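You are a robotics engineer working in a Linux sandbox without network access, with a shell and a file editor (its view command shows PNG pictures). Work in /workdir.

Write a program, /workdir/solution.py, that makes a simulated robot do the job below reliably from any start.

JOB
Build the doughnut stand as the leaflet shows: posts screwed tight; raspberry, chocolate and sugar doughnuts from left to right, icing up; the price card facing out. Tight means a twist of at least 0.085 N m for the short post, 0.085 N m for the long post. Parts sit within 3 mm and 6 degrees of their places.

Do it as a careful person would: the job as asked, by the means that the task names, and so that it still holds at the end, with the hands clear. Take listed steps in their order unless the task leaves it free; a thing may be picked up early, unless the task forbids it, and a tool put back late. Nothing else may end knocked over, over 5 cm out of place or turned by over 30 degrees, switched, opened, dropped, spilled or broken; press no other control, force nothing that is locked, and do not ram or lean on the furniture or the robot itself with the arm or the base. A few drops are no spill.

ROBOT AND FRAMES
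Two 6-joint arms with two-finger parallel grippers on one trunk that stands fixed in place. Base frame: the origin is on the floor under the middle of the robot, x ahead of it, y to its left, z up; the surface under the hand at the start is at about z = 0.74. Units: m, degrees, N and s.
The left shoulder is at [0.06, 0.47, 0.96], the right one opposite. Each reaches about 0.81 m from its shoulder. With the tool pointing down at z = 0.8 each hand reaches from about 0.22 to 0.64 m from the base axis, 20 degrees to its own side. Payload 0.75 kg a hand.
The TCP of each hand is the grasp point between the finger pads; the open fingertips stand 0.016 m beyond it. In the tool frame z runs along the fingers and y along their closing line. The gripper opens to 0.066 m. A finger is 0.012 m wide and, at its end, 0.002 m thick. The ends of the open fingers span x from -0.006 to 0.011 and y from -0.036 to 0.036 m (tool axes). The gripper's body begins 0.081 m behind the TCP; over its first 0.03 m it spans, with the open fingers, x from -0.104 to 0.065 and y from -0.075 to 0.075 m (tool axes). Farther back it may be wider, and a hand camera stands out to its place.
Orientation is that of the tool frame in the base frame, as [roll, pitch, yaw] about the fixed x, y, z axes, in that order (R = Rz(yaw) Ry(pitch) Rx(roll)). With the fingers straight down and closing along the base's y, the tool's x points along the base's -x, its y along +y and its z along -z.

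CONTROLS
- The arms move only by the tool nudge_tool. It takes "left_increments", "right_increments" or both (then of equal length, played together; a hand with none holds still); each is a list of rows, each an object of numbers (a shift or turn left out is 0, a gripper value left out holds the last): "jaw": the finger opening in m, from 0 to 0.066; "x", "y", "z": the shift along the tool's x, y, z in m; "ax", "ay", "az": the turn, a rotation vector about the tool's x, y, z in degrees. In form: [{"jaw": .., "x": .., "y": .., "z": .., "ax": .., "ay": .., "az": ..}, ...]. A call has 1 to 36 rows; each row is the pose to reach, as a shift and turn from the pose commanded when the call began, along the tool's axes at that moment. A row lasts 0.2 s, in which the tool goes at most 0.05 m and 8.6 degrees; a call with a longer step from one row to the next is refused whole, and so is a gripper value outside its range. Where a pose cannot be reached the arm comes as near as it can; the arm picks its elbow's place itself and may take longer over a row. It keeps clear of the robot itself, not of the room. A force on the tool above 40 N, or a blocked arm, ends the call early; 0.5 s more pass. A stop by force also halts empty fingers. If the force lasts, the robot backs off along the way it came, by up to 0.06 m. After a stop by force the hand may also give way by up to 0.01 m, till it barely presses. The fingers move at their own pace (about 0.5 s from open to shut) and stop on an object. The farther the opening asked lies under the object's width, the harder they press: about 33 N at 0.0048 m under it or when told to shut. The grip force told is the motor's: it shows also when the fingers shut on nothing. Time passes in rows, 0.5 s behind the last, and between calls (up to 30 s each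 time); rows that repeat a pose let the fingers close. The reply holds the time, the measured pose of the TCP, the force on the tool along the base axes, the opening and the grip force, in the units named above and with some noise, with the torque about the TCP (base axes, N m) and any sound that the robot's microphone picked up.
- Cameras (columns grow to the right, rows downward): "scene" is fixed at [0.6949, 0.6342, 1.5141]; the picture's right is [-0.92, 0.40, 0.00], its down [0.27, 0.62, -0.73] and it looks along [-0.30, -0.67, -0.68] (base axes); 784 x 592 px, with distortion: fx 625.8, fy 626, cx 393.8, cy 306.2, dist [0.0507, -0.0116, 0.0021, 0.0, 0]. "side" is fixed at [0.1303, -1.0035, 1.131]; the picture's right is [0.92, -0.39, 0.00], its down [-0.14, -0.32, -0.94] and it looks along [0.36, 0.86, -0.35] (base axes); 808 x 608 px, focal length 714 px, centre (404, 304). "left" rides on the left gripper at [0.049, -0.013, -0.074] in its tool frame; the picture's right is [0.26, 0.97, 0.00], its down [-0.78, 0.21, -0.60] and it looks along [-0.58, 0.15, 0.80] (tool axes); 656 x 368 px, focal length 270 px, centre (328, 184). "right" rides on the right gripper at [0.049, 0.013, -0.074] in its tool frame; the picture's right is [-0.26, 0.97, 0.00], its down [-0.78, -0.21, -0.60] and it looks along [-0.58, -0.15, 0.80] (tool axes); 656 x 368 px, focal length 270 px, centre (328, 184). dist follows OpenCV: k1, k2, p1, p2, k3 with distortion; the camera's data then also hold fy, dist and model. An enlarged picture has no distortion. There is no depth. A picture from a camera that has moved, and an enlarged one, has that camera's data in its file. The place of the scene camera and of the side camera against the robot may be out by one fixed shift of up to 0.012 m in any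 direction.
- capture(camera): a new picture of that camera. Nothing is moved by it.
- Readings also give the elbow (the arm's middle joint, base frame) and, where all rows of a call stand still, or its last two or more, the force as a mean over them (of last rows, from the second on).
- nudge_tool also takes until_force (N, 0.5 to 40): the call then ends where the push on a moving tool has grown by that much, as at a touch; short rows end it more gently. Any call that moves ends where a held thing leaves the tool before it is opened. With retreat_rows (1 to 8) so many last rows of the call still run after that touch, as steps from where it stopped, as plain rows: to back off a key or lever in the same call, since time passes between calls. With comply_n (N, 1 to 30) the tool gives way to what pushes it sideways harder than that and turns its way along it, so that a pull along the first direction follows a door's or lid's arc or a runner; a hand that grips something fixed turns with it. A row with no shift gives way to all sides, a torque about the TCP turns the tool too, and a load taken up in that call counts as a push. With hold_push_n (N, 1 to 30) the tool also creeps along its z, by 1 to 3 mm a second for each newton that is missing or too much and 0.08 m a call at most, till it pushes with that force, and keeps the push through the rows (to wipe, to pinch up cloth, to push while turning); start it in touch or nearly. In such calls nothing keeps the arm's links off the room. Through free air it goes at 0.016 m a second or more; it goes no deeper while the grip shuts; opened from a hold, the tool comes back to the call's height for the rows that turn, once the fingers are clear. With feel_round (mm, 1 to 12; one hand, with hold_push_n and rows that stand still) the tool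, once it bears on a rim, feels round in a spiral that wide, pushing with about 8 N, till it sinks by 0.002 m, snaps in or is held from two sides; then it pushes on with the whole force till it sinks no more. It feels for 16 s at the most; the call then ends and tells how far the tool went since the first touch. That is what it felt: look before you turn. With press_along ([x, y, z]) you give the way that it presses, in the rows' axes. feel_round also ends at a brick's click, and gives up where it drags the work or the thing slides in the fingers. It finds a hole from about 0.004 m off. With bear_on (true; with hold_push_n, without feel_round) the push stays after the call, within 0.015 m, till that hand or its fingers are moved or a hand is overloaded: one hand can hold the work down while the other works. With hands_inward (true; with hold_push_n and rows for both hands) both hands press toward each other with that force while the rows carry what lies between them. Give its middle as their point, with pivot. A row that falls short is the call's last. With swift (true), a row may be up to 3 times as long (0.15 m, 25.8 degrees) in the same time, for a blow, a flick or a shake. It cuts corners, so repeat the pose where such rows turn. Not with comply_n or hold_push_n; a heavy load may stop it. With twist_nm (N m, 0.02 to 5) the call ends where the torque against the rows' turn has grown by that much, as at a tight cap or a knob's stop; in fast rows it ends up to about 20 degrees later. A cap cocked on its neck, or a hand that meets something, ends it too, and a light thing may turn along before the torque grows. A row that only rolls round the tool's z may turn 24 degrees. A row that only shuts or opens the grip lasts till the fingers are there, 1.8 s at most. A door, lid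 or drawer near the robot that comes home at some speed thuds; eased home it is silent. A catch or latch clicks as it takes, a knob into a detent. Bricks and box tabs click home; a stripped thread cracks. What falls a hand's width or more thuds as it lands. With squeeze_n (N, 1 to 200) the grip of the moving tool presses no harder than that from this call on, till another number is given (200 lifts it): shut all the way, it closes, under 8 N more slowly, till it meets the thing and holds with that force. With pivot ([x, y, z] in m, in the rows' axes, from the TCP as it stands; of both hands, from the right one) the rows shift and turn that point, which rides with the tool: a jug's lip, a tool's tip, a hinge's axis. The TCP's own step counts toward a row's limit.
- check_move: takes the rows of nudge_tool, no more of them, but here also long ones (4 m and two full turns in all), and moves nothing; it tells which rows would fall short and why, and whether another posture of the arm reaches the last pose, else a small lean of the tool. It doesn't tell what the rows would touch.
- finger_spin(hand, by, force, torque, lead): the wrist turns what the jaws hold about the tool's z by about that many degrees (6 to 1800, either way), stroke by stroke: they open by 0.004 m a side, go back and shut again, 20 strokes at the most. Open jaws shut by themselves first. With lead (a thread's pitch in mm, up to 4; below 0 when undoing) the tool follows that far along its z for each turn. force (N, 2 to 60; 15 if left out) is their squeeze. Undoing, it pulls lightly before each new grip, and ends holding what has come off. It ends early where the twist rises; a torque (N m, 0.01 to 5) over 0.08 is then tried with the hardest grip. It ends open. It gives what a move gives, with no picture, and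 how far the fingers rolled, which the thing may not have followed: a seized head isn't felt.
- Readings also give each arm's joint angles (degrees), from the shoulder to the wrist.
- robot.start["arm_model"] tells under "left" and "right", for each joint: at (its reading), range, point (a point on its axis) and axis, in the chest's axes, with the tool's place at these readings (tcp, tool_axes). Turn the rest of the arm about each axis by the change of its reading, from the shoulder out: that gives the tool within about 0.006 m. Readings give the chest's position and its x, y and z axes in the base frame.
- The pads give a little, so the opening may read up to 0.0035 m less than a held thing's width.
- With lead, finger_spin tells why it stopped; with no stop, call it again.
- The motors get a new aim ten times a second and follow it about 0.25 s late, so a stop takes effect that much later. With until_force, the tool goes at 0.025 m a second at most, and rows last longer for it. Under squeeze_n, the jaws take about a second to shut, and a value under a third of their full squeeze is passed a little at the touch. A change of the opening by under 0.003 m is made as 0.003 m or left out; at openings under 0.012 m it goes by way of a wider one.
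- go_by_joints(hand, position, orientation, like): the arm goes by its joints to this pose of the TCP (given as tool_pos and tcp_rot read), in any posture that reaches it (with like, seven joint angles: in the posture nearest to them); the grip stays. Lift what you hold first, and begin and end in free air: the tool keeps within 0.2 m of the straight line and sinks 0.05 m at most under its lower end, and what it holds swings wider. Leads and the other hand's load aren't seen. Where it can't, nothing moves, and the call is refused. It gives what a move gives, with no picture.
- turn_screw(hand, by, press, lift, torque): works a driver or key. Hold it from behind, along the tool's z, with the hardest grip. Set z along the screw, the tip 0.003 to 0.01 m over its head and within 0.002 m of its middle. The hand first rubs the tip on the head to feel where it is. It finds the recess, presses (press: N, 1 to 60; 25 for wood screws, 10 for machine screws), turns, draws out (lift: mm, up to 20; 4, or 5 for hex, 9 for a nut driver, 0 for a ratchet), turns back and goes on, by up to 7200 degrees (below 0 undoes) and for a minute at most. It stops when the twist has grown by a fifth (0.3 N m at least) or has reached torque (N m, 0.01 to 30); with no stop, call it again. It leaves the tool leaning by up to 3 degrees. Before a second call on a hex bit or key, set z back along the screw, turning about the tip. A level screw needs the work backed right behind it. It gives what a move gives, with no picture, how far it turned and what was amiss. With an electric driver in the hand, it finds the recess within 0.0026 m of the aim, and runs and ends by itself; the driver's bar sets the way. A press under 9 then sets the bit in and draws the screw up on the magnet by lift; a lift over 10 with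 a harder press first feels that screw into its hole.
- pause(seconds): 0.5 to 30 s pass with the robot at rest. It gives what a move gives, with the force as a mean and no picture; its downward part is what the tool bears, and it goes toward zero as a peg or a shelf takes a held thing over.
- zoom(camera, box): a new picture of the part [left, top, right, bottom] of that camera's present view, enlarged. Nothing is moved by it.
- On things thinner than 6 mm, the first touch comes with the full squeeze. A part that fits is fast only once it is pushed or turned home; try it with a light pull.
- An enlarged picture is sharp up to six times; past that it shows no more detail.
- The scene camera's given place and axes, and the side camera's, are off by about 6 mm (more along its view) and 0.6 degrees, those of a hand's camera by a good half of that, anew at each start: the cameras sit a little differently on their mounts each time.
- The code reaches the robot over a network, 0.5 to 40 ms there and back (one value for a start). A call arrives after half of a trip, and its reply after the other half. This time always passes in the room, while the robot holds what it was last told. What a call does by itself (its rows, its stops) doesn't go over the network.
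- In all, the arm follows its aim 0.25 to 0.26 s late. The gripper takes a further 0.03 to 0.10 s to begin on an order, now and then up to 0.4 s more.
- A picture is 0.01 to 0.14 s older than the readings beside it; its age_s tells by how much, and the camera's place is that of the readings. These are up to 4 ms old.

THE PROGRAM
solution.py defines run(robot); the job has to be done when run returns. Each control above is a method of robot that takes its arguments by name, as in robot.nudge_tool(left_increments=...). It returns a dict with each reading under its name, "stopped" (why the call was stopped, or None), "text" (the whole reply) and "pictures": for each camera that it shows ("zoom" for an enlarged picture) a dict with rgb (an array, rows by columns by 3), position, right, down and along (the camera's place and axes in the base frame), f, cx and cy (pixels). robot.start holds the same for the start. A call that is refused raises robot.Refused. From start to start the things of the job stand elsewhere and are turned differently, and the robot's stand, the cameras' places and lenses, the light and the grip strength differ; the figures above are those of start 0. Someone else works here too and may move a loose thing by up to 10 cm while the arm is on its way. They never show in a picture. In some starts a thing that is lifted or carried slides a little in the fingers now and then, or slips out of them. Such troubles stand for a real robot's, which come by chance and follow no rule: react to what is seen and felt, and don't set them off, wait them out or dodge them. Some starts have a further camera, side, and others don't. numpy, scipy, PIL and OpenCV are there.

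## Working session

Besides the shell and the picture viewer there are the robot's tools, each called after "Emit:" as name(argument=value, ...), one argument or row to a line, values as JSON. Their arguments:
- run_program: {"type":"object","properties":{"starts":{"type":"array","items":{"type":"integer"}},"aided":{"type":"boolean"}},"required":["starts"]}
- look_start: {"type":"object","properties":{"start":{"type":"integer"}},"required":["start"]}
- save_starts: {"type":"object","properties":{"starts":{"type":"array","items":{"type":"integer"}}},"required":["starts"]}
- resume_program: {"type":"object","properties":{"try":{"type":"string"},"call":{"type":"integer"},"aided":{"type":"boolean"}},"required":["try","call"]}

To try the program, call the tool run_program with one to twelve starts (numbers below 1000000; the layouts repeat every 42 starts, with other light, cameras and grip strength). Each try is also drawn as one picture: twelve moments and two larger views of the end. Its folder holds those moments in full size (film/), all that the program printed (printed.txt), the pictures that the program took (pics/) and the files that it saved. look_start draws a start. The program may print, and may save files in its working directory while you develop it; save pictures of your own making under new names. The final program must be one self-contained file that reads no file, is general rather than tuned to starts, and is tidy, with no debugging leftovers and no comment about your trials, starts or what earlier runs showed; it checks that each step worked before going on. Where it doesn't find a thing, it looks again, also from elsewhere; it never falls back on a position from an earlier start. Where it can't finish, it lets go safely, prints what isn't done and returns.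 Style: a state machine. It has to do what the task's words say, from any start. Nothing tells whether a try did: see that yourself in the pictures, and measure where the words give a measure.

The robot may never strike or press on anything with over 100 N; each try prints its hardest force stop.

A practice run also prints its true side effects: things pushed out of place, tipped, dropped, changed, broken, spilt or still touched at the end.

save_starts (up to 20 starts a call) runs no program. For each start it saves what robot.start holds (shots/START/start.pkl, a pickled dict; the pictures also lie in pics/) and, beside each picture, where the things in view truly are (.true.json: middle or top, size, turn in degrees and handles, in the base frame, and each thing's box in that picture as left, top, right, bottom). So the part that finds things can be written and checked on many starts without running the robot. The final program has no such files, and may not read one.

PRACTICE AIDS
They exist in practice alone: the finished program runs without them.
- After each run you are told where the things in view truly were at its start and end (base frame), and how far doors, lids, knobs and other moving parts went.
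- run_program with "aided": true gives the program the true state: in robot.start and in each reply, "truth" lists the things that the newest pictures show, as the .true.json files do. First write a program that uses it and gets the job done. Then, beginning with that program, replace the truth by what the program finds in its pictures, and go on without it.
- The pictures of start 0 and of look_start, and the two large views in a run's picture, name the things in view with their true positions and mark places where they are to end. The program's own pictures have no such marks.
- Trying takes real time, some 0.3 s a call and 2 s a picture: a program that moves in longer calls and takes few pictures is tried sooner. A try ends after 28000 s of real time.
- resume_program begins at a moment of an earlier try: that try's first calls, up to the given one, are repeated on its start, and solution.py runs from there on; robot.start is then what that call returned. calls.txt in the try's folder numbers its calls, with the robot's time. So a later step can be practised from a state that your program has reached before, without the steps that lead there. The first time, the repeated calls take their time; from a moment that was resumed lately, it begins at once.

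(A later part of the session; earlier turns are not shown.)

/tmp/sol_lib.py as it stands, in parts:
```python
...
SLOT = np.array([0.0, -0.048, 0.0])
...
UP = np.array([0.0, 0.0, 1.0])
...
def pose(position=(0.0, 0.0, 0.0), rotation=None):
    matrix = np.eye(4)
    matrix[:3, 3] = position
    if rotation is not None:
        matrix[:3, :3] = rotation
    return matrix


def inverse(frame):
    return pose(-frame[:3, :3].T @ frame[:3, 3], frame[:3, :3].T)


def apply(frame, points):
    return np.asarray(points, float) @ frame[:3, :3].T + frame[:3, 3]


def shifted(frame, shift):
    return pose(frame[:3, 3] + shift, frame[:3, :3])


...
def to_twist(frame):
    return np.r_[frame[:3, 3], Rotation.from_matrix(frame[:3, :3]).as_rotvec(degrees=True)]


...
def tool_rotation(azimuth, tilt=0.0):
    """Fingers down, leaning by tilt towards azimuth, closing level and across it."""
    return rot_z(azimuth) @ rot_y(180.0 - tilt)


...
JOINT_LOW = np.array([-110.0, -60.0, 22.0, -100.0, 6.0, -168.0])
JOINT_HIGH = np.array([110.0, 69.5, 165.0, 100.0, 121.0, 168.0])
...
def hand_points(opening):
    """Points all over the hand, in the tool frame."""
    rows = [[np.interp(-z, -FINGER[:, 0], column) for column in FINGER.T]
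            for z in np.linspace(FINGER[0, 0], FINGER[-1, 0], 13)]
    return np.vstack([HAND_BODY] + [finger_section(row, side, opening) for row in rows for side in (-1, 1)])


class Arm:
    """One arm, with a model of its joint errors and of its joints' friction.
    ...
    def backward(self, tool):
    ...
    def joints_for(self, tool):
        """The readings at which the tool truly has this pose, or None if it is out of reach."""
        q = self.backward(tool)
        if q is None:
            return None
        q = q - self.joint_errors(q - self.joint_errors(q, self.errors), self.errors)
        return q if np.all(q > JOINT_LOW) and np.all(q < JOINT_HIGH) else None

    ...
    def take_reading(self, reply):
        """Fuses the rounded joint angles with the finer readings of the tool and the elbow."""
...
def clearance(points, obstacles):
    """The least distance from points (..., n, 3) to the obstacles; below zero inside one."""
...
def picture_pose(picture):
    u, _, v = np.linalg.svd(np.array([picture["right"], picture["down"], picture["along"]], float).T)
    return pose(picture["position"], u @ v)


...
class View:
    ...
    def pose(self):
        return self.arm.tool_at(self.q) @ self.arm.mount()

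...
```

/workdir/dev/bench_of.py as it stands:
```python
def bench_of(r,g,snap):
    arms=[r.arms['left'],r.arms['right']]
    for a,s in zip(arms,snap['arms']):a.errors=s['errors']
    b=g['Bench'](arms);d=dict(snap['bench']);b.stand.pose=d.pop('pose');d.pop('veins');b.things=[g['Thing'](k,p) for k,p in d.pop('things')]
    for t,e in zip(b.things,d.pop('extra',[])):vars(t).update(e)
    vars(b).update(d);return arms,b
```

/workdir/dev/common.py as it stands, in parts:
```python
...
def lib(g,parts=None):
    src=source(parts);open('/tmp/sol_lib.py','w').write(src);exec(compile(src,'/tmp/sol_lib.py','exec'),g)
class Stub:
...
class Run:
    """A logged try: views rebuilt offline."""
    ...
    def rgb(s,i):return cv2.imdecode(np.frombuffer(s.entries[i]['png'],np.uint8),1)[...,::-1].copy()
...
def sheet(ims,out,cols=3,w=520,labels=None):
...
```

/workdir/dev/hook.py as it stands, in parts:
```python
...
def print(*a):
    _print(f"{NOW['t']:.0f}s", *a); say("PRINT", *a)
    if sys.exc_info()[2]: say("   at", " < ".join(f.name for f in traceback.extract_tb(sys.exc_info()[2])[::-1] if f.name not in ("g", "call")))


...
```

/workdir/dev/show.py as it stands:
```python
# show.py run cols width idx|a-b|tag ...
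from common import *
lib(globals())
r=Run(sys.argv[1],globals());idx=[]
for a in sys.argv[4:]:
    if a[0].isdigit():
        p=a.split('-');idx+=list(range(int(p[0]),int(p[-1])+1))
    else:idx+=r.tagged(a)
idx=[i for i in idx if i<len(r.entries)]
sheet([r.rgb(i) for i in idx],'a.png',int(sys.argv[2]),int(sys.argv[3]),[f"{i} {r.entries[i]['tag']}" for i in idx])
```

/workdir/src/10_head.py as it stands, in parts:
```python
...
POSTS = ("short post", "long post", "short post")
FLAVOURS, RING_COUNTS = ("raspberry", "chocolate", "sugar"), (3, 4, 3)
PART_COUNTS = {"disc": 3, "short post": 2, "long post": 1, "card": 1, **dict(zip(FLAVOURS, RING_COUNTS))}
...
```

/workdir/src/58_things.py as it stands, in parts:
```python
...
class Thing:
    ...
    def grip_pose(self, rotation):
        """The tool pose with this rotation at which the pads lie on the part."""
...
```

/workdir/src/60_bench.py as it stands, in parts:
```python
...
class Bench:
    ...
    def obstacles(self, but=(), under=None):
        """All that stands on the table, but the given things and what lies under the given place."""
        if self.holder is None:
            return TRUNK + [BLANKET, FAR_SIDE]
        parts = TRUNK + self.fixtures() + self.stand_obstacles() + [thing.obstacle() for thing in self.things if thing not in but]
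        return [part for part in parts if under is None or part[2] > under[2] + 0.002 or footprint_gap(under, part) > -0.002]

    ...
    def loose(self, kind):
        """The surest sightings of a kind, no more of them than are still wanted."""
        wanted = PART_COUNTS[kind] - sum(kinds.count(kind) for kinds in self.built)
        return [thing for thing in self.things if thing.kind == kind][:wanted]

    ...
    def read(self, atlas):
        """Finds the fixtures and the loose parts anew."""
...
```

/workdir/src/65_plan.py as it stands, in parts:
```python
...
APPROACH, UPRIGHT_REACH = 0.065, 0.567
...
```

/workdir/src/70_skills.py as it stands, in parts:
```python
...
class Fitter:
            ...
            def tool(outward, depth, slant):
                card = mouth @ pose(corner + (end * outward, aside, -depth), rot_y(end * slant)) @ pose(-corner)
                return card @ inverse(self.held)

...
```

```bash
cd /workdir; for r in 17 24 25 29; do echo "== $r"; grep "stack \|retaken" runs/036_start$r/trace.txt | cut -d' ' -f6- | tr -s ' ' | paste -sd'|' | sed 's/raspberry/r/g;s/chocolate/c/g;s/sugar/s/g;s/stack //g;s/retaken/>>/g'; done; F='veins\|== call\|press\|picked\|find_base\|roll'; echo == 14; grep -v "$F" runs/036_start14/trace.txt | awk '{t=$1+0} t>250 && t<905' | grep -v "   fit disc\|held disc" | cut -c1-170 | tail -62
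```

```text
== 17
 0 1 r [-0.9 -0.2] true [-1.3 -0.3]| 0 2 r [-0.5 0.7] true [-0.3 0.7]| 0 3 r [1. 0.5] true [0.7 0.7]| 1 1 c [-0.7 1.1] true [-1.4 1.9]| 1 2 c [0.8 0.2] true [0.6 0.9]| 1 3 c [1.2 1.1] true [0.6 1.9]| >> True right tilt 20 0.0483| 1 3 c [0.8 0.3] true [0.6 0.9]| 1 4 c [0. 0.7] true [-0.4 0.9]| 2 1 s [ 0.4 -1.7] true [ 1.1 -1.4]| >> True right tilt 0 0.0468| 2 1 s [-1.4 -1.4] true [-0.9 -1.4]| >> True right tilt 0 0.0471| 2 1 s [-0.2 0.4] true [0.1 0.6]| 2 2 s [ 0.2 -0.3] true [0.1 0.6]| 2 3 s [0.7 0.1] true [0.1 1.6]
== 24
 0 1 r [-1.2 -0.9] true [-1.2 -1. ]| >> True right tilt 0 0.0507| 0 1 r [-0.3 0.4] true [-0.2 0. ]| 0 2 r [-0.2 0.3] true [-0.2 0. ]| 0 3 r [-0.9 -0.5] true [-1.2 0. ]| 1 1 c [1.6 1.4] true [1.4 2.8]| >> True right tilt 45 0.0474| 1 1 c [1.7 0.9] true [1.4 0.8]| >> True right tilt 50 0.0478| 1 1 c [0.1 0.6] true [-0.6 0.8]| 1 2 c [ 0. -0.7] true [ 0.4 -1.2]| 1 3 c [-0.6 -0.5] true [-0.6 -0.2]| 1 4 c [-0.1 0.9] true [0.4 1.8]| 2 1 s [-0.3 -0.5] true [0. 0.6]| 2 2 s [0. 0.9] true [-1. 0.6]| 2 3 s [0.2 0.2] true [0. 0.6]
== 25
 0 1 r [-0.3 -1.1] true [ 0.1 -0.9]| 0 2 r [-0.4 -1.5] true [ 0.1 -0.9]| >> True right tilt 0 0.0506| 0 2 r [-0.3 1. ] true [0.1 1.1]| 0 3 r [-0.8 -1.3] true [ 0.1 -1.9]| >> True right tilt 0 0.0506| 0 3 r [-0.6 -0.1] true [ 0.1 -0.9]| 1 1 c [-0.6 0.4] true [-1.1 0.1]| 1 2 c [-0.1 -0.4] true [-0.1 0.1]| 1 3 c [0.3 0.7] true [0.9 0.1]| 1 4 c [ 0.4 -0.2] true [ 1.9 -0.9]| 2 1 s [-0.3 1. ] true [-0.8 -0.3]| 2 2 s [-0.6 0.6] true [-0.8 1.7]| 2 3 s [-0.2 -0. ] true [1.2 0.7]
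== 29
 0 1 r [0.2 0.9] true [-0. 0.6]| 0 2 r [-0.2 -0.7] true [-0. 0.6]| 0 3 r [ 0.2 -0. ] true [-0. -0.4]| 1 1 c [1.8 0.2] true [2. 0.6]| >> True left tilt 44 0.051| 1 1 c [ 1.5 -0.2] true [ 1. -0.4]| 1 2 c [-0.2 0.6] true [-1. 1.6]| 1 3 c [-0.3 0.6] true [-1. 0.6]| 1 4 c [ 0.1 -0.6] true [0. 0.6]| 2 1 s [ 0.4 -1.4] true [-0.3 -1.9]| >> True left tilt 0 0.0508| 2 1 s [ 0.6 -0. ] true [-0.3 0.1]| 2 2 s [0.2 0.3] true [0.7 1.1]| 2 3 s [ 0.6 -0.4] true [ 0.7 -0.9]
== 14
336s c214 v50 pick left short post [602.3 323.4 746. ] tilt 0 az -10
342s c218 v52    fit short post  [-1.7  2.   0.8  0.3  0.8  0. ] s0.90
343s c220 v53    fit short post  [ 0.4  0.1  0.5  0.3 -0.5 -0. ] s0.95
350s c226 v54    held short post [ 0.4  0.2 -0.3] [-0.1  0.7  0. ] s0.99
350s c226 v54 set_down [484. 336. 740.]
359s c232 v54 ferry
362s c234 v55 pick left disc [692. 284. 740.] tilt 20 az -20
373s c243 v58 set_down [540.  44. 740.]
382s c249 v58 ferry
385s c251 v59 pick left disc [539.7  44.6 740. ] tilt 30 az -40
394s c260 v62 set_down [532. -12. 740.]
402s c266 v62 ferry
412s c269 v63 pick right disc [532.8 -11.8 740. ] tilt 30 az 40
423s c278 v66 set_down [ 356. -420.  740.]
436s c284 v66 pick right disc [ 355.5 -419.7  740. ] tilt 0 az 40
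451s c295 v69 fit_disc 2
481s c320 v72 pick left long post [606.2 383.3 746. ] tilt 0 az -10
493s c325 v74    fit long post  [-1.   1.8  0.8  0.1 -0.  -0. ] s0.92
495s c327 v75    fit long post  [-0.2 -0.3  0.1 -0.2  0.1  0. ] s0.92
502s c333 v76    held long post [ 0.4 -0.2 -0.1] [ 0.2 -0.  -0.1] s0.96
502s c333 v76 stand_post 1
506s c335 v77    held long post [ 0.5 -0.1 -0.3] [-0.   0.2  0. ] s0.93
521s c353 v77    play 0.0
524s c356 v77 tighten 1
530s c358 v78    fit long post  [-1.   4.9  1.1  3.6  0.3  0. ] s0.87
635s c429 v78 pick left short post [484.  336.2 740. ] tilt 0 az -20
644s c433 v80    fit short post  [ 0.   0.   0.2 -0.2 -0.1 -0. ] s1.00
646s c435 v81    fit short post  [-0.1 -0.1 -0.4 -0.   0.3 -0. ] s1.00
652s c440 v82    held short post [ 5.3 -0.8 -0.3] [ 1.   6.3 -0.2] s0.93
652s c440 v82 stand_post 0
655s c442 v83    held short post [-3.8  0.7  0.9] [-0.6 -5.6  0. ] s0.96
656s c444 v84    held short post [ 0.1 -0.  -0.7] [-0.2 -0.3  0.1] s0.93
668s c457 v84    play 0.4
671s c460 v84 tighten 0
672s c462 v85    fit short post  [-0.6 -2.9 -0.5 -2.4  0.4  0. ] s0.99
772s c527 v85 pick left short post [598.3 263.5 746. ] tilt 20 az -20
781s c531 v87    fit short post  [-0.9  0.7  1.5 -0.4  0.1 -0. ] s0.93
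782s c533 v88    fit short post  [ 0.5  0.6  0.3  0.5 -0.4 -0. ] s0.91
788s c538 v89    held short post [ 2.1  0.1 -0.6] [-0.2  0.3 -0.1] s0.94
788s c538 v89 stand_post 2
792s c540 v90    held short post [0.  0.  0.1] [-0.1 -0.   0. ] s1.00
812s c554 v91    play 3.9
815s c557 v92    held short post [-15.4  -0.5   4.4] [  0.5 -12.6  -0.1] s0.94
815s c557 v92 PRINT Setback in POSTS: there is no room to fit the short post
815s c557 v92    at hover_over < stand_post < posts < work
825s c561 v93 stand_post 2
825s c561 v93 PRINT Setback in POSTS: there is no room to fit the short post
825s c561 v93    at hover_over < stand_post < posts < work
832s c565 v94 put_aside
832s c565 v94 set_down [480. 276. 740.]
843s c571 v94 pick left short post [480.4 276.1 740. ] tilt 20 az -20
850s c575 v96    fit short post  [ 0.1  0.6  0.5 -0.3  0.6 -0. ] s0.99
851s c577 v97    fit short post  [ 1.1 -0.6 -0.4 -0.2 -0.4  0. ] s1.00
859s c584 v98    held short post [ 0.5 -0.4 -0.1] [ 0.2 -0.4 -0. ] s0.99
859s c584 v98 stand_post 2
862s c586 v99    held short post [0.1 0.1 0.1] [-0.1  0.3  0.1] s1.00
884s c602 v100    play 1.7
887s c605 v100 tighten 2
898s c608 v101    fit short post  [0. 0. 0. 0. 0. 0.] s0.00
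898s c608 v101 PRINT Setback in POSTS: a short post is not where it was
898s c608 v101    at measure < reach_for_post < tighten < posts < work
903s c611 v101 survey
```

```bash
cd /workdir && awk '{t=$1+0} t>785 && t<900' runs/036_start14/trace.txt | grep "press\|play\|veins\|stand_post" | cut -c1-120; cd dev; python3 - <<'E'
from common import *
lib(globals())
r=Run('036_start14',globals())
for e in r.calls:
    if 538<=e['n']<=610:
        t=[x for x in (e['truth'] or []) if 'post' in x['name'] and x['centre'][1]<0.05 or 'disc' in x['name'] and x['centre'][1]<-.02]
        if e['name']=='capture':print(e['n'],[(x['name'][:7],x['centre'],x.get('tilt')) for x in t])
        elif 541<=e['n']<=555 or 587<=e['n']<=605:
            a=r.arms['left'];a.take_reading(e['reply']);print(e['n'],a.tool[:3,3]*1e3,e['reply']['left_force'],a.opening,a.q[[0,1,2,4]])
E
python3 show.py 036_start14 3 520 90 92 99 100 101
```

```text
788s c538 v89 stand_post 2
792s c540 v90    veins 7 [-0.8  0.4  0.7  0.2]
797s c542 v91    veins 56 [ 2.  -0.1 -1.1 -0.1]
810s c551 v91    press 5.8 of 8.0 [ 0.3 -0.2]
812s c554 v91    play 3.9
815s c557 v92    at hover_over < stand_post < posts < work
825s c561 v93    veins 57 [ 1.7  0.1 -2.2 -0. ]
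825s c561 v93 stand_post 2
825s c561 v93    at hover_over < stand_post < posts < work
832s c565 v94    veins 61 [ 3.5 -0.1 -2.4 -0.2]
840s c569 v94    press -0.4 of 0.0 [0.4 0.1]
859s c584 v98 stand_post 2
862s c586 v99    veins 7 [0.  0.1 0.4 0.1]
867s c588 v100    veins 58 [ 3.4 -0.2 -2.1 -0.2]
881s c599 v100    press 6.6 of 8.0 [ 1.1 -0.2]
884s c602 v100    play 1.7
898s c608 v101    veins 42 [ 1.6 -0.1 -0.1  0.1]
538 [('slate d', [0.402, -0.04, 0.772], 0)]
540 [('slate d', [0.402, -0.04, 0.772], 0)]
541 [ 416.68  117.66 1015.2 ] [5.0, -6.9, 2.1] 0.0125 [44.04 29.6  55.7  95.83]
542 [('slate d', [0.402, -0.04, 0.772], 0)]
543 [400.98 -43.49 887.63] [3.7, -8.1, -0.4] 0.0125 [60.04 48.45 48.73 69.31]
544 [403.59 -41.63 874.38] [0.1, 0.0, 0.8] 0.0125 [59.68 49.37 49.43 68.11]
545 [403.  -40.8 868. ] [4.2, -8.0, -1.0] 0.0125 [59.67 49.34 50.72 66.85]
546 [402.96 -39.67 863.55] [2.7, -3.6, 0.5] 0.0125 [59.72 49.32 51.67 65.99]
547 [401.92 -39.63 863.72] [-3.7, 6.6, -0.5] 0.0125 [59.73 49.32 51.57 66.27]
548 [403.14 -41.64 864.7 ] [-0.1, -1.4, 0.2] 0.0125 [59.72 49.33 51.47 65.7 ]
549 [402.08 -39.95 860.26] [0.4, -0.5, 3.2] 0.0125 [59.74 49.33 52.29 65.25]
550 [402.44 -39.66 860.27] [-2.5, 4.3, -0.2] 0.0125 [59.73 49.33 52.3  65.26]
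551 [403.27 -40.59 860.17] [-4.4, 5.7, 0.8] 0.0125 [59.72 49.71 51.58 65.62]
552 [403.74 -37.11 860.  ] [3.6, -7.6, -1.2] 0.0125 [59.44 49.09 52.75 65.2 ]
553 [403.27 -41.23 861.42] [-4.0, 7.3, 0.0] 0.0125 [59.74 50.02 50.7  66.41]
554 [403.08 -40.31 860.12] [5.3, -7.8, -1.2] 0.0125 [59.7  49.79 51.41 65.89]
555 [402.1  -39.74 875.  ] [0.9, 0.2, -2.0] 0.0125 [59.64 48.74 50.46 67.82]
557 [('slate d', [0.402, -0.04, 0.772], 0)]
561 [('slate d', [0.402, -0.04, 0.772], 0)]
565 [('slate d', [0.402, -0.04, 0.772], 0)]
573 [('slate d', [0.402, -0.04, 0.772], 0)]
575 [('slate d', [0.402, -0.04, 0.772], 0)]
577 [('slate d', [0.402, -0.04, 0.772], 0)]
584 [('slate d', [0.402, -0.04, 0.772], 0)]
586 [('slate d', [0.402, -0.04, 0.772], 0)]
587 [ 418.39  119.31 1016.2 ] [5.3, -6.5, 1.7] 0.0125 [43.73 29.39 55.84 95.63]
588 [('slate d', [0.402, -0.04, 0.772], 0)]
589 [398.08 -41.02 884.  ] [4.5, -7.4, -0.1] 0.0125 [60.12 48.15 49.86 69.17]
590 [401.53 -40.8  873.49] [0.3, 0.1, 1.5] 0.0125 [59.92 49.09 50.15 67.94]
591 [402.53 -40.08 866.67] [-0.1, 0.5, 1.0] 0.0125 [59.92 49.78 50.16 67.68]
592 [402.9  -39.62 866.35] [3.5, -5.1, -1.0] 0.0125 [59.73 49.76 50.18 67.66]
593 [403.19 -40.12 866.04] [4.5, -8.1, -1.3] 0.0125 [59.73 49.75 50.3  67.34]
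594 [403.31 -40.65 866.  ] [4.3, -6.6, 0.4] 0.0125 [59.74 49.73 50.36 67.12]
595 [402.8  -39.65 859.78] [3.3, -5.1, -0.6] 0.0125 [59.73 49.6  51.86 65.64]
596 [402.69 -39.41 858.82] [-3.8, 6.5, 0.2] 0.0125 [59.8  49.97 51.29 66.27]
597 [403.1  -39.53 860.43] [-0.2, 1.5, -1.4] 0.0125 [59.79 49.97 50.99 66.57]
598 [403.32 -39.96 858.52] [2.9, -3.7, 1.6] 0.0125 [59.82 49.96 51.45 65.86]
599 [403.44 -40.26 858.41] [-0.5, -1.4, 3.1] 0.0125 [59.83 49.95 51.52 65.69]
600 [403.81 -38.65 858.9 ] [3.9, -7.6, -0.9] 0.0125 [59.68 49.56 52.13 65.42]
601 [404.16 -40.63 858.93] [-4.0, 7.4, 0.1] 0.0125 [59.77 50.2  50.9  66.12]
602 [403.85 -40.17 858.73] [4.4, -8.0, -0.2] 0.0125 [59.78 50.17 50.98 66.2 ]
603 [403.97 -40.44 858.69] [4.4, -6.7, -0.2] 0.0125 [59.79 50.15 51.05 66.04]
604 [403.88 -39.91 857.89] [-0.3, 1.4, -0.4] 0.0257 [59.8  50.15 51.2  66.01]
605 [394.29 -35.96 890.18] [4.3, -6.9, -1.0] 0.0257 [60.49 46.2  52.45 68.79]
608 [('slate d', [0.402, -0.04, 0.772], 0)]
```

View /workdir/out/a.png

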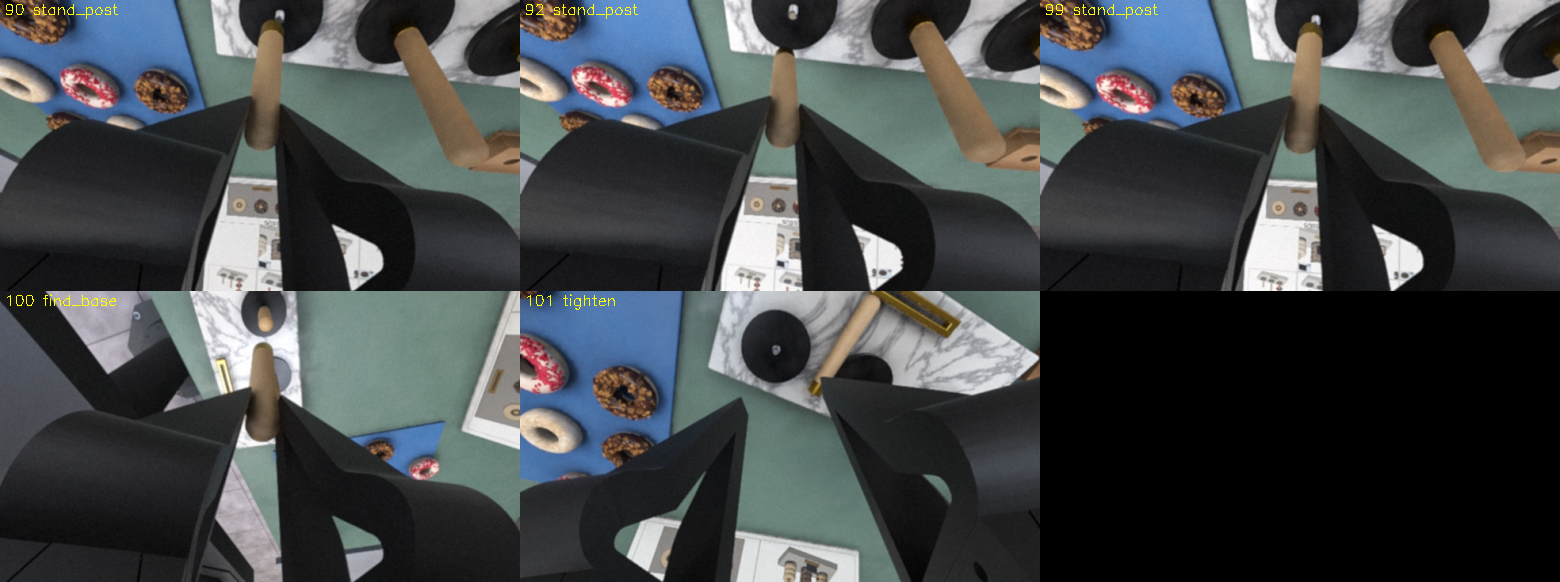

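```bash
cd /workdir; F='veins\|== call\|picked\|find_base\|roll'; echo == 24; grep -v "$F" runs/036_start24/trace.txt | awk '{t=$1+0} t>1265' | cut -c1-130 | sed -n '1,14p;$p' ;  grep -v "$F" runs/036_start24/trace.txt | awk '{t=$1+0} t>1440' | cut -c1-130; echo == 29;  grep -v "$F" runs/036_start29/trace.txt | awk '{t=$1+0} t>1760' | cut -c1-150 | head; echo == 27; grep -v "$F\|press\|held\|  fit" runs/036_start27/trace.txt | awk '{t=$1+0} t>140 && t<400' | cut -c1-150; echo == 17; grep -B3 "PRINT" runs/036_start17/trace.txt; cat dev/bench_of.py; cd dev; python3 - <<'E'
from common import *
from PIL import Image
ims=[np.array(Image.open(sorted(glob.glob(f'/workdir/runs/036_start{n}/film/*'))[-1]).convert('RGB')) for n in(27,29)]
sheet(ims,'a.png',2,700)
E
```

```text
== 24
1266s c823 v138    held sugar [-0.4  0.  -0.1] [-0.  0. -0.] s0.57
1275s c830 v139    stack 2 3 sugar [0.2 0.2] true [0.  0.6]
1275s c830 v139 pick left card [328. 276. 752.] tilt 0 az 76
1287s c836 v142    fit card  [ 0.9  1.  -1.1  2.7 -0.1  0.2] s0.88
1289s c838 v143    fit card  [-0.1 -2.4 -0.6 -3.4  0.2  0.2] s0.86
1295s c843 v144 insert_card
1312s c854 v146    press 1.8 of 8.0 [ 1.  -0.4]
1314s c856 v147 PRINT Setback in CARD: there is no room to fit the card
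1314s c856 v147    at hover_over < insert_card < card < work
1323s c860 v148 insert_card
1338s c871 v150    press 0.1 of 8.0 [ 1.5 -1.3]
1340s c873 v151 PRINT Setback in CARD: there is no room to fit the card
1340s c873 v151    at hover_over < insert_card < card < work
1349s c877 v152 insert_card
1491s c980 v172    press 11.2 of 12.0 [ 0. -0.]
1443s c939 v166    press -0.1 of 8.0 [-0.2 -1.3]
1444s c941 v167 PRINT Setback in CARD: there is no room to fit the card
1444s c941 v167    at hover_over < insert_card < card < work
1453s c945 v168 insert_card
1470s c956 v170    press -0.2 of 8.0 [ 0.8 -0.4]
1480s c968 v172    press 4.0 of 5.0 [ 0.6 -1.1]
1486s c974 v172    press 7.4 of 7.0 [ 0.5 -0.7]
1489s c977 v172    play 0.5
1491s c980 v172    press 11.2 of 12.0 [ 0. -0.]
== 29
1766s c1118 v168    fit card  [-3.6  7.4  0.7  6.4 -0.1 -1.5] s0.88
1766s c1118 v168 PRINT Setback in CARD: no card can be brought to the stand
1766s c1118 v168    at fetch < card < work
1771s c1121 v168 survey
1828s c1162 v187 bench {'disc': 0, 'card': 1, 'raspberry': 0, 'chocolate': 0, 'sugar': 0, 'short post': 0, 'long post': 0} [None, None, None] base [45
1828s c1162 v187 pick left card [356. 380. 752.] tilt 12 az -80
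1844s c1169 v190    fit card  [ 0.3  7.6  0.8  7.8  0.2 -1.4] s0.89
1846s c1171 v191    fit card  [-0.  -0.4 -0.3 -0.6  0.1 -0. ] s0.91
1853s c1177 v192 insert_card
1869s c1188 v194    press 0.2 of 8.0 [ 1.9 -0.4]
== 27
150s c76 v33 calibrated 0.81 16
150s c76 v33 bench {'disc': 3, 'card': 1, 'raspberry': 3, 'chocolate': 4, 'sugar': 3, 'short post': 2, 'long post': 1} ['long post', 'short post', 'sh
150s c76 v33 drag left [-15.5  58.    0. ] tilt 0
182s c94 v34    hauled [418.4 133.3 791. ] [6.0, -13.3, -14.1] 0.0053
189s c99 v35    base [428.2  44.8] 84
189s c99 v35 drag left [-28.3  28.3   0. ] tilt 0
206s c112 v36    hauled [387.  160.9 788.5] [6.3, -11.5, -16.1] 0.0053
213s c117 v37    base [408.1  73.3] 91
213s c117 v37 pick left disc [512. 232. 740.] tilt 0 az -10
224s c126 v40 fit_disc 0
246s c149 v41 ferry
250s c151 v42 pick left disc [588.  56. 740.] tilt 38 az -40
261s c160 v45 set_down [376. 296. 740.]
273s c166 v45 pick left disc [376.  295.6 740. ] tilt 0 az -30
285s c175 v48 fit_disc 1
305s c196 v49 ferry
311s c198 v50 pick left long post [641.1 362.4 747.6] tilt 10 az -10
326s c212 v54 set_down [616. 484. 740.]
335s c218 v54 ferry
338s c220 v55 pick left short post [641.  302.4 747.6] tilt 10 az -20
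354s c234 v59 set_down [520. 472. 740.]
364s c240 v59 ferry
367s c242 v60 pick left short post [640.9 242.4 747.6] tilt 20 az -20
381s c253 v64 set_down [376. 296. 740.]
390s c259 v64 PRINT Setback in DISCS: no disc can be brought to the stand
390s c259 v64    at fetch < discs < work
395s c262 v64 survey
== 17
272s c171 v47 pick right disc [ 276.5 -167.1  740. ] tilt 0 az 70
284s c174 v48    fit disc  [ 0.7 -1.9 -0.   0.   0.   0. ] s1.00
285s c176 v49    fit disc  [0. 0. 0. 0. 0. 0.] s0.00
285s c176 v49 PRINT Setback in DISCS: a disc is not where it was
def bench_of(r,g,snap):
    arms=[r.arms['left'],r.arms['right']]
    for a,s in zip(arms,snap['arms']):a.errors=s['errors']
    b=g['Bench'](arms);d=dict(snap['bench']);b.stand.pose=d.pop('pose');d.pop('veins');b.things=[g['Thing'](k,p) for k,p in d.pop('things')]
    for t,e in zip(b.things,d.pop('extra',[])):vars(t).update(e)
    vars(b).update(d);return arms,b
```

View /workdir/out/a.png

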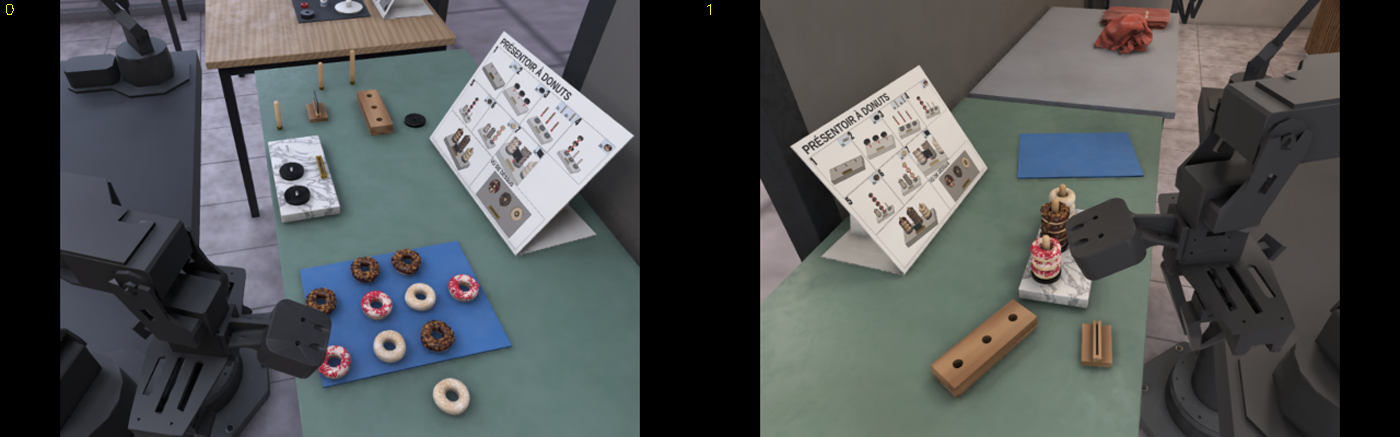

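```bash
cd /workdir/dev && cat > t52.py <<'E'
from common import *
from bench_of import *
lib(globals())
def why(arm,tools,opening,obstacles):
    J=[arm.joints_for(t) for t in tools]
    if any(q is None for q in J):return 'reach'+''.join('x' if q is None else '.' for q in J)
    sp=np.minimum(J-JOINT_LOW-(0,0,6,0,0,0),JOINT_HIGH-J);P=hand_points(opening)
    c=[[clearance(apply(t,P),[o]) for o in obstacles] for t in tools];c=np.array(c);i=np.unravel_index(c.argmin(),c.shape)
    return f"spare {sp.min():.0f}(j{sp.min(0).argmin()}) room {c.min()*1e3:.0f} (t{i[0]} o{i[1]})"
def snap(r,call):return [n for n in r.notes if n['what']=='snap' and n['call']<=call][-1]
if __name__=='__main__':
    r=Run('036_start27',globals());arms,b=bench_of(r,globals(),snap(r,259));t=b.loose('disc')[0];print(t.place,b.leaflet[:3,3],b.rack[:3,3])
    ob=b.obstacles(but=[t],under=t.place)
    for tilt in(38,45,50,55,60):
        for az in(-50,-40,-30,-20,-10,0,10):
            g=t.grip_pose(tool_rotation(az,tilt));print(tilt,az,why(arms[0],[g@pose((0,0,-k)) for k in(0,.02,APPROACH)]+[shifted(g,.04*UP)],.066,ob),end=' | ')
        print()
    r=Run('036_start24',globals());s=snap(r,860);arms,b=bench_of(r,globals(),s);held=s['held'];print(to_twist(held))
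    for x in(0,-.085,.085):
        tg=b.stand.pose@pose(SLOT+(x,0,0));tool=tg@inverse(held);print(x,why(arms[0],[tool,shifted(tool,.02*UP),shifted(tool,.05*UP),shifted(tool,.033*UP),tool@pose((0,0,-.04))],.015,b.obstacles(under=tg[:3,3])),arms[0].backward(tool))
    r=Run('036_start17',globals());r2=Run('036_start29',globals())
    sheet([r.rgb(48),r.rgb(49),r2.rgb(166),r2.rgb(167),r2.rgb(168)],'a.png',3,520)
E
python3 t52.py
```

```text
[0.74 0.25 0.74] [ 0.78 -0.04  0.74] [0.64 0.3  0.74]
38 -50 reachxx.x | 38 -40 reachx..x | 38 -30 reachx... | 38 -20 reachx... | 38 -10 reachx... | 38 0 reachx... | 38 10 reachxx.x | 
45 -50 reachx..x | 45 -40 spare 0(j1) room -5 (t0 o4) | 45 -30 spare 3(j1) room -5 (t0 o4) | 45 -20 spare 4(j1) room -5 (t0 o4) | 45 -10 spare 4(j1) room -5 (t0 o4) | 45 0 spare 2(j1) room -5 (t0 o4) | 45 10 reachx... | 
50 -50 reachx... | 50 -40 spare 2(j1) room -13 (t0 o4) | 50 -30 spare 5(j1) room -13 (t0 o4) | 50 -20 reach..x. | 50 -10 spare 3(j4) room -13 (t0 o4) | 50 0 spare 3(j1) room -13 (t0 o4) | 50 10 reachx... | 
55 -50 reachx... | 55 -40 spare 3(j1) room -22 (t0 o4) | 55 -30 reach..x. | 55 -20 reachxxxx | 55 -10 reach..x. | 55 0 spare 4(j1) room -22 (t0 o4) | 55 10 reachx... | 
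60 -50 reachx... | 60 -40 spare 0(j3) room -25 (t0 o4) | 60 -30 reachxxx. | 60 -20 reachxxxx | 60 -10 reachxxxx | 60 0 reach.xx. | 60 10 reachx... | 
[ -0.     0.     0.04 180.     0.    -0.25]
0 spare 22(j1) room 1 (t0 o10) [ 47.64  47.29  63.83   0.05  68.73 -16.65]
-0.085 reachxxxxx None
0.085 spare 37(j1) room 12 (t0 o13) [ 44.61  32.63  91.65   0.07  55.57 -19.7 ]
```

View /workdir/out/a.png

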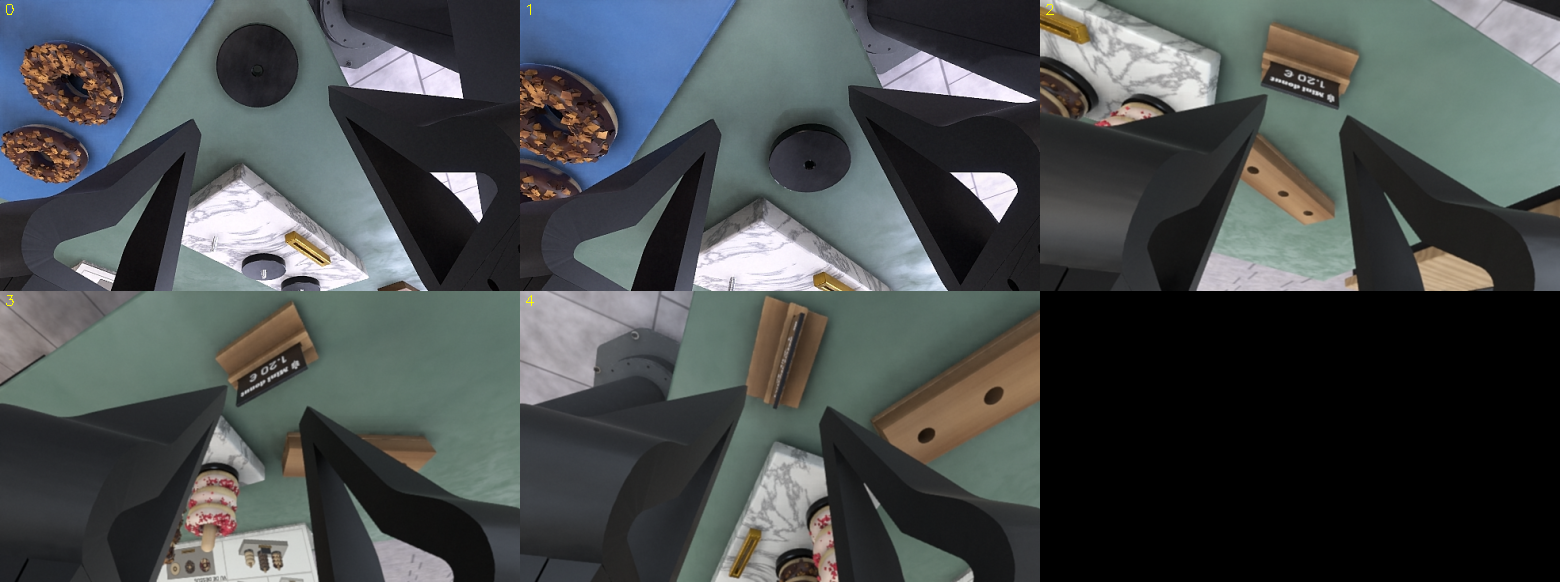

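```bash
cd /workdir/dev && cat > t53.py <<'E'
from common import *
lib(globals())
best=[]
for n in range(32):
    try:s=Stub(n)
    except Exception:continue
    for cam in('side','scene'):
        p=s.start['pictures'].get(cam)
        if p is None:continue
        for h in('left','right'):
            a=Arm(s,h);T=a.tool;C=picture_pose(p);d=T[:3,3]-C[:3,3];c=apply(inverse(C),apply(T,(-.02,0,-.08)));px=c[:2]/c[2]*p['f']+(p['cx'],p['cy'])
            if 90<px[0]<700 and 90<px[1]<500:best.append((abs(d@T[:3,1])/np.linalg.norm(d),n,cam,h,c[2]))
best.sort(reverse=True);print(best[:6]);ims=[]
for _,n,cam,h,_ in best[:4]:
    s=Stub(n);p=s.start['pictures'][cam];a=Arm(s,h);C=picture_pose(p)
    pr=lambda P:(lambda c:c[...,:2]/c[...,2:]*p['f']+(p['cx'],p['cy']))(apply(inverse(C),apply(a.tool,P)))
    m=pr(np.array((-.02,0,-.08))).astype(int);R=130;S=3
    im=np.pad(p['rgb'],((R,R),(R,R),(0,0)))[m[1]:m[1]+2*R,m[0]:m[0]+2*R];im=cv2.resize((255*(im/255.)**.6).astype(np.uint8),None,fx=S,fy=S,interpolation=cv2.INTER_CUBIC)
    P=hand_points(a.opening);P=P[(abs(P[:,1])<.004)|(P[:,2]>-.07)]
    for q in pr(P):cv2.circle(im,tuple(((q-m+R)*S).astype(int)),2,(255,0,0),-1)
    for x in(-.116,-.06):
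        for z in(-.135,-.095):cv2.circle(im,tuple(((pr(np.array((x,0,z)))-m+R)*S).astype(int)),4,(0,255,0),-1)
    ims.append(im)
sheet(ims,'a.png',2,700)
E
python3 t53.py
```

```text
[(np.float64(0.9859157934459553), 27, 'side', 'left', np.float64(1.3495604229448779)), (np.float64(0.9821736147119814), 27, 'side', 'right', np.float64(1.0941955142866093)), (np.float64(0.980174970615722), 5, 'side', 'right', np.float64(1.011805708872048)), (np.float64(0.9786229158096673), 3, 'side', 'left', np.float64(0.7585297215502429)), (np.float64(0.9782193563303501), 10, 'side', 'right', np.float64(1.478833972016428)), (np.float64(0.9631400695331207), 0, 'side', 'left', np.float64(1.0200517520481829))]
```

View /workdir/out/a.png

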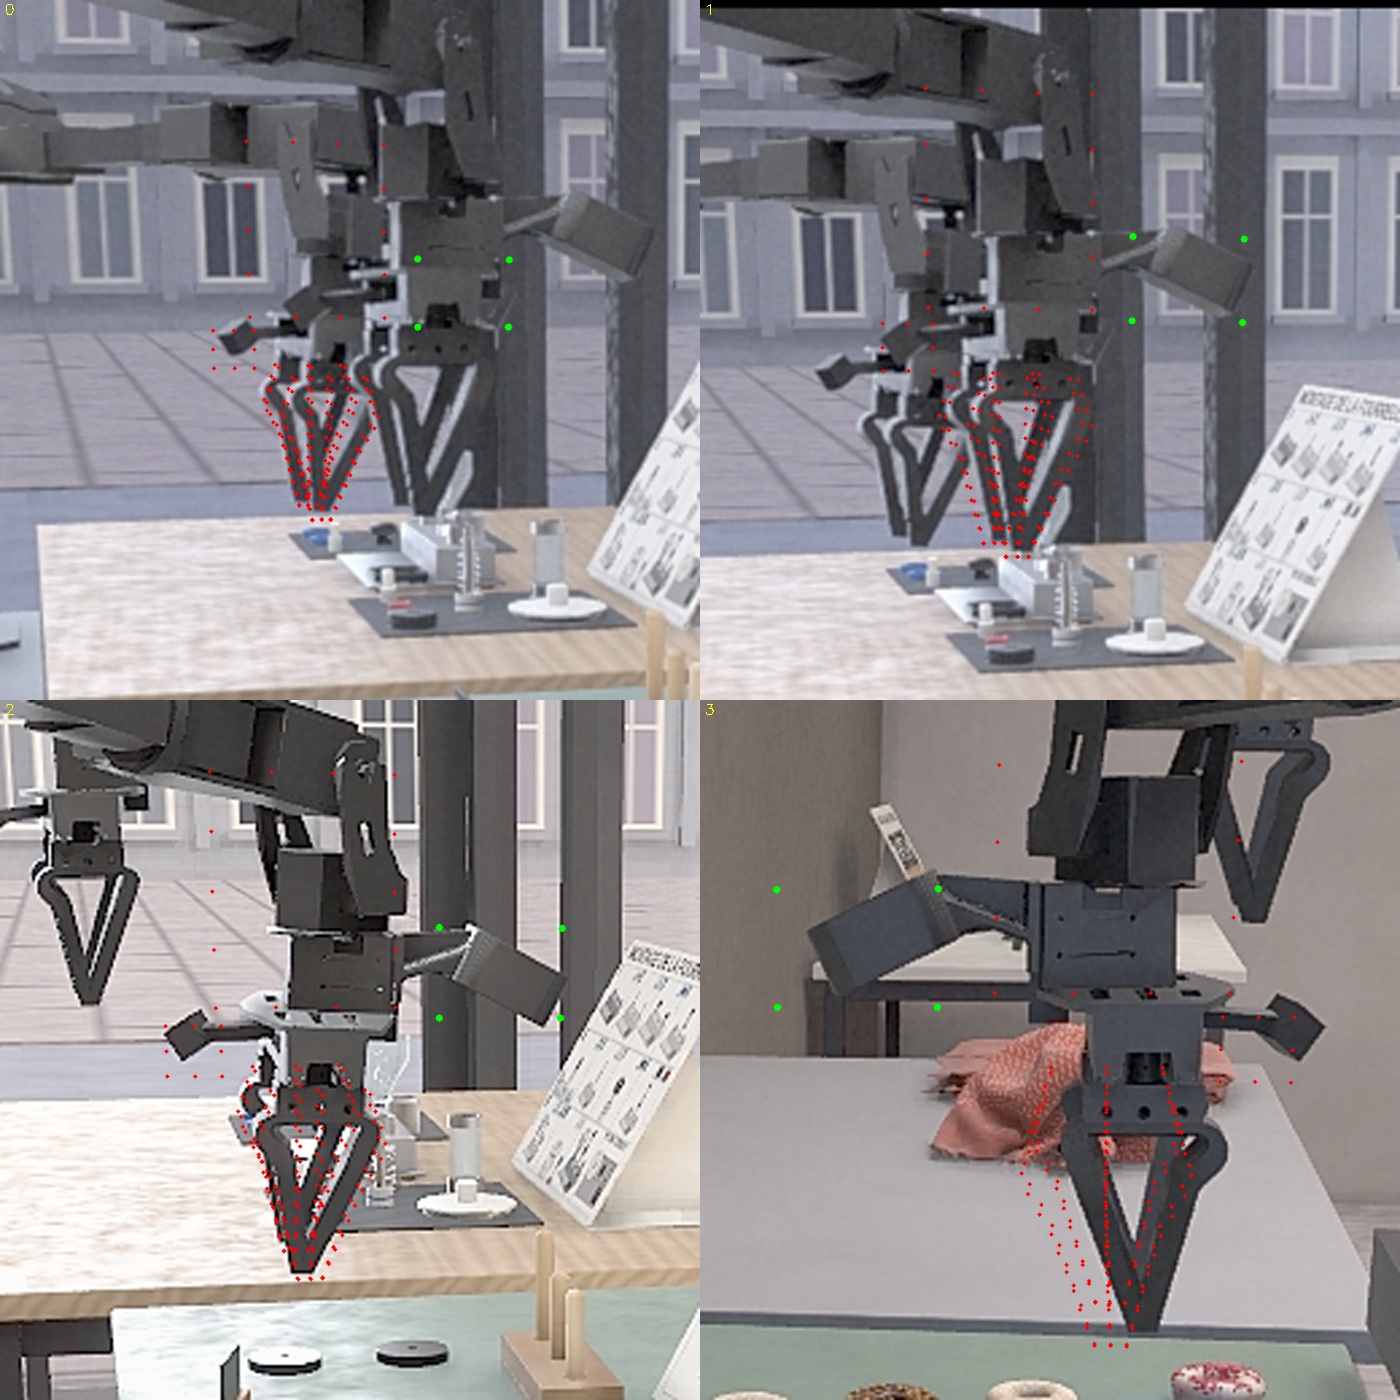

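```bash
cd /workdir && python3 - <<'E'
import glob,re
out=[]
for f in sorted(glob.glob('runs/03[3-6]_*/trace.txt')):
    L=open(f).read().split('\n');on=False;cur=[]
    for l in L:
        w=l.split()[3:]
        if not w:continue
        if w[0]=='stand_post':on=True;cur=[]
        elif on and w[0]=='press':cur.append('s'+w[1])
        elif on and w[0]=='play':cur.append('p'+w[1])
        elif on and w[0] in('tighten','PRINT'):out.append(' '.join(cur)+(' !' if w[0]=='PRINT' else ''));on=False
print(' | '.join(out))
E
```

```text
s-1.1 p3.1 s3.0 p1.0 | s2.3 p0.1 s2.4 p0.5 | s2.4 p0.0 s2.5 p0.8 | s2.6 p0.1 s2.7 p0.3 | s1.9 p0.2 s2.0 p0.6 | s3.1 p0.6 | s3.1 p0.2 | s2.2 p0.1 s2.2 p0.6 | s2.7 p0.7 s2.7 p0.2 | s2.7 p1.2 s3.0 p0.5 | s-1.1 p4.2 s-1.0 s-0.3 p0.4 s-1.0 s2.7 p0.0 s2.6 p2.8 s2.9 p0.1 s2.8 p0.0 | s2.3 p0.2 s2.2 p0.0 | s1.7 p0.1 s1.8 p1.0 | s2.3 p0.0 s2.5 p0.2 | s3.2 p0.3 | s2.5 p0.2 s2.5 p1.0 | s2.4 p0.3 s2.4 p0.6 | s2.6 p0.4 s2.9 p0.5 | s-1.7 p3.6 s2.2 p0.5 | s2.3 p0.5 s2.2 p0.7 | s2.2 p0.8 s2.2 p0.5 | s4.9 p0.9 | s3.5 p0.1 | s0.6 p0.3 s0.6 p0.0 | s3.2 p0.0 | s4.2 p1.1 | s4.0 p0.1 | s3.0 p0.8 | s4.0 p0.8 | s3.7 p0.3 | s-1.3 p1.4 s-5.0 s-1.3 p0.9 s-1.2 s2.7 p0.2 s2.7 p0.3 | s2.2 p0.2 s2.2 p0.7 | s3.1 p0.1 | s3.0 p0.6 | s3.4 p0.0 | s2.5 p0.1 s2.4 p0.1 | s2.9 p1.4 s3.3 p1.2 | s2.7 p0.2 s2.7 p0.4 | s3.4 p1.1 | s3.5 p0.0 | s4.8 p0.4 | s5.8 p3.9 ! |  ! | s6.6 p1.7 | s3.2 p0.2 | s4.5 p0.7 | s3.7 p0.6 | s3.5 p0.9 | s2.3 p0.0 s2.5 p0.2 | s1.7 p0.1 s1.6 p0.9 | s3.2 p0.9 | s3.6 p1.0 | s3.2 p0.3 | s3.0 p0.0 s3.0 p0.1 | s2.2 p0.1 s2.2 p0.6 | s2.7 p0.9 s2.7 p2.8 s2.2 p1.0 s2.2 p4.3 s2.0 p0.7 s2.0 p0.4
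```

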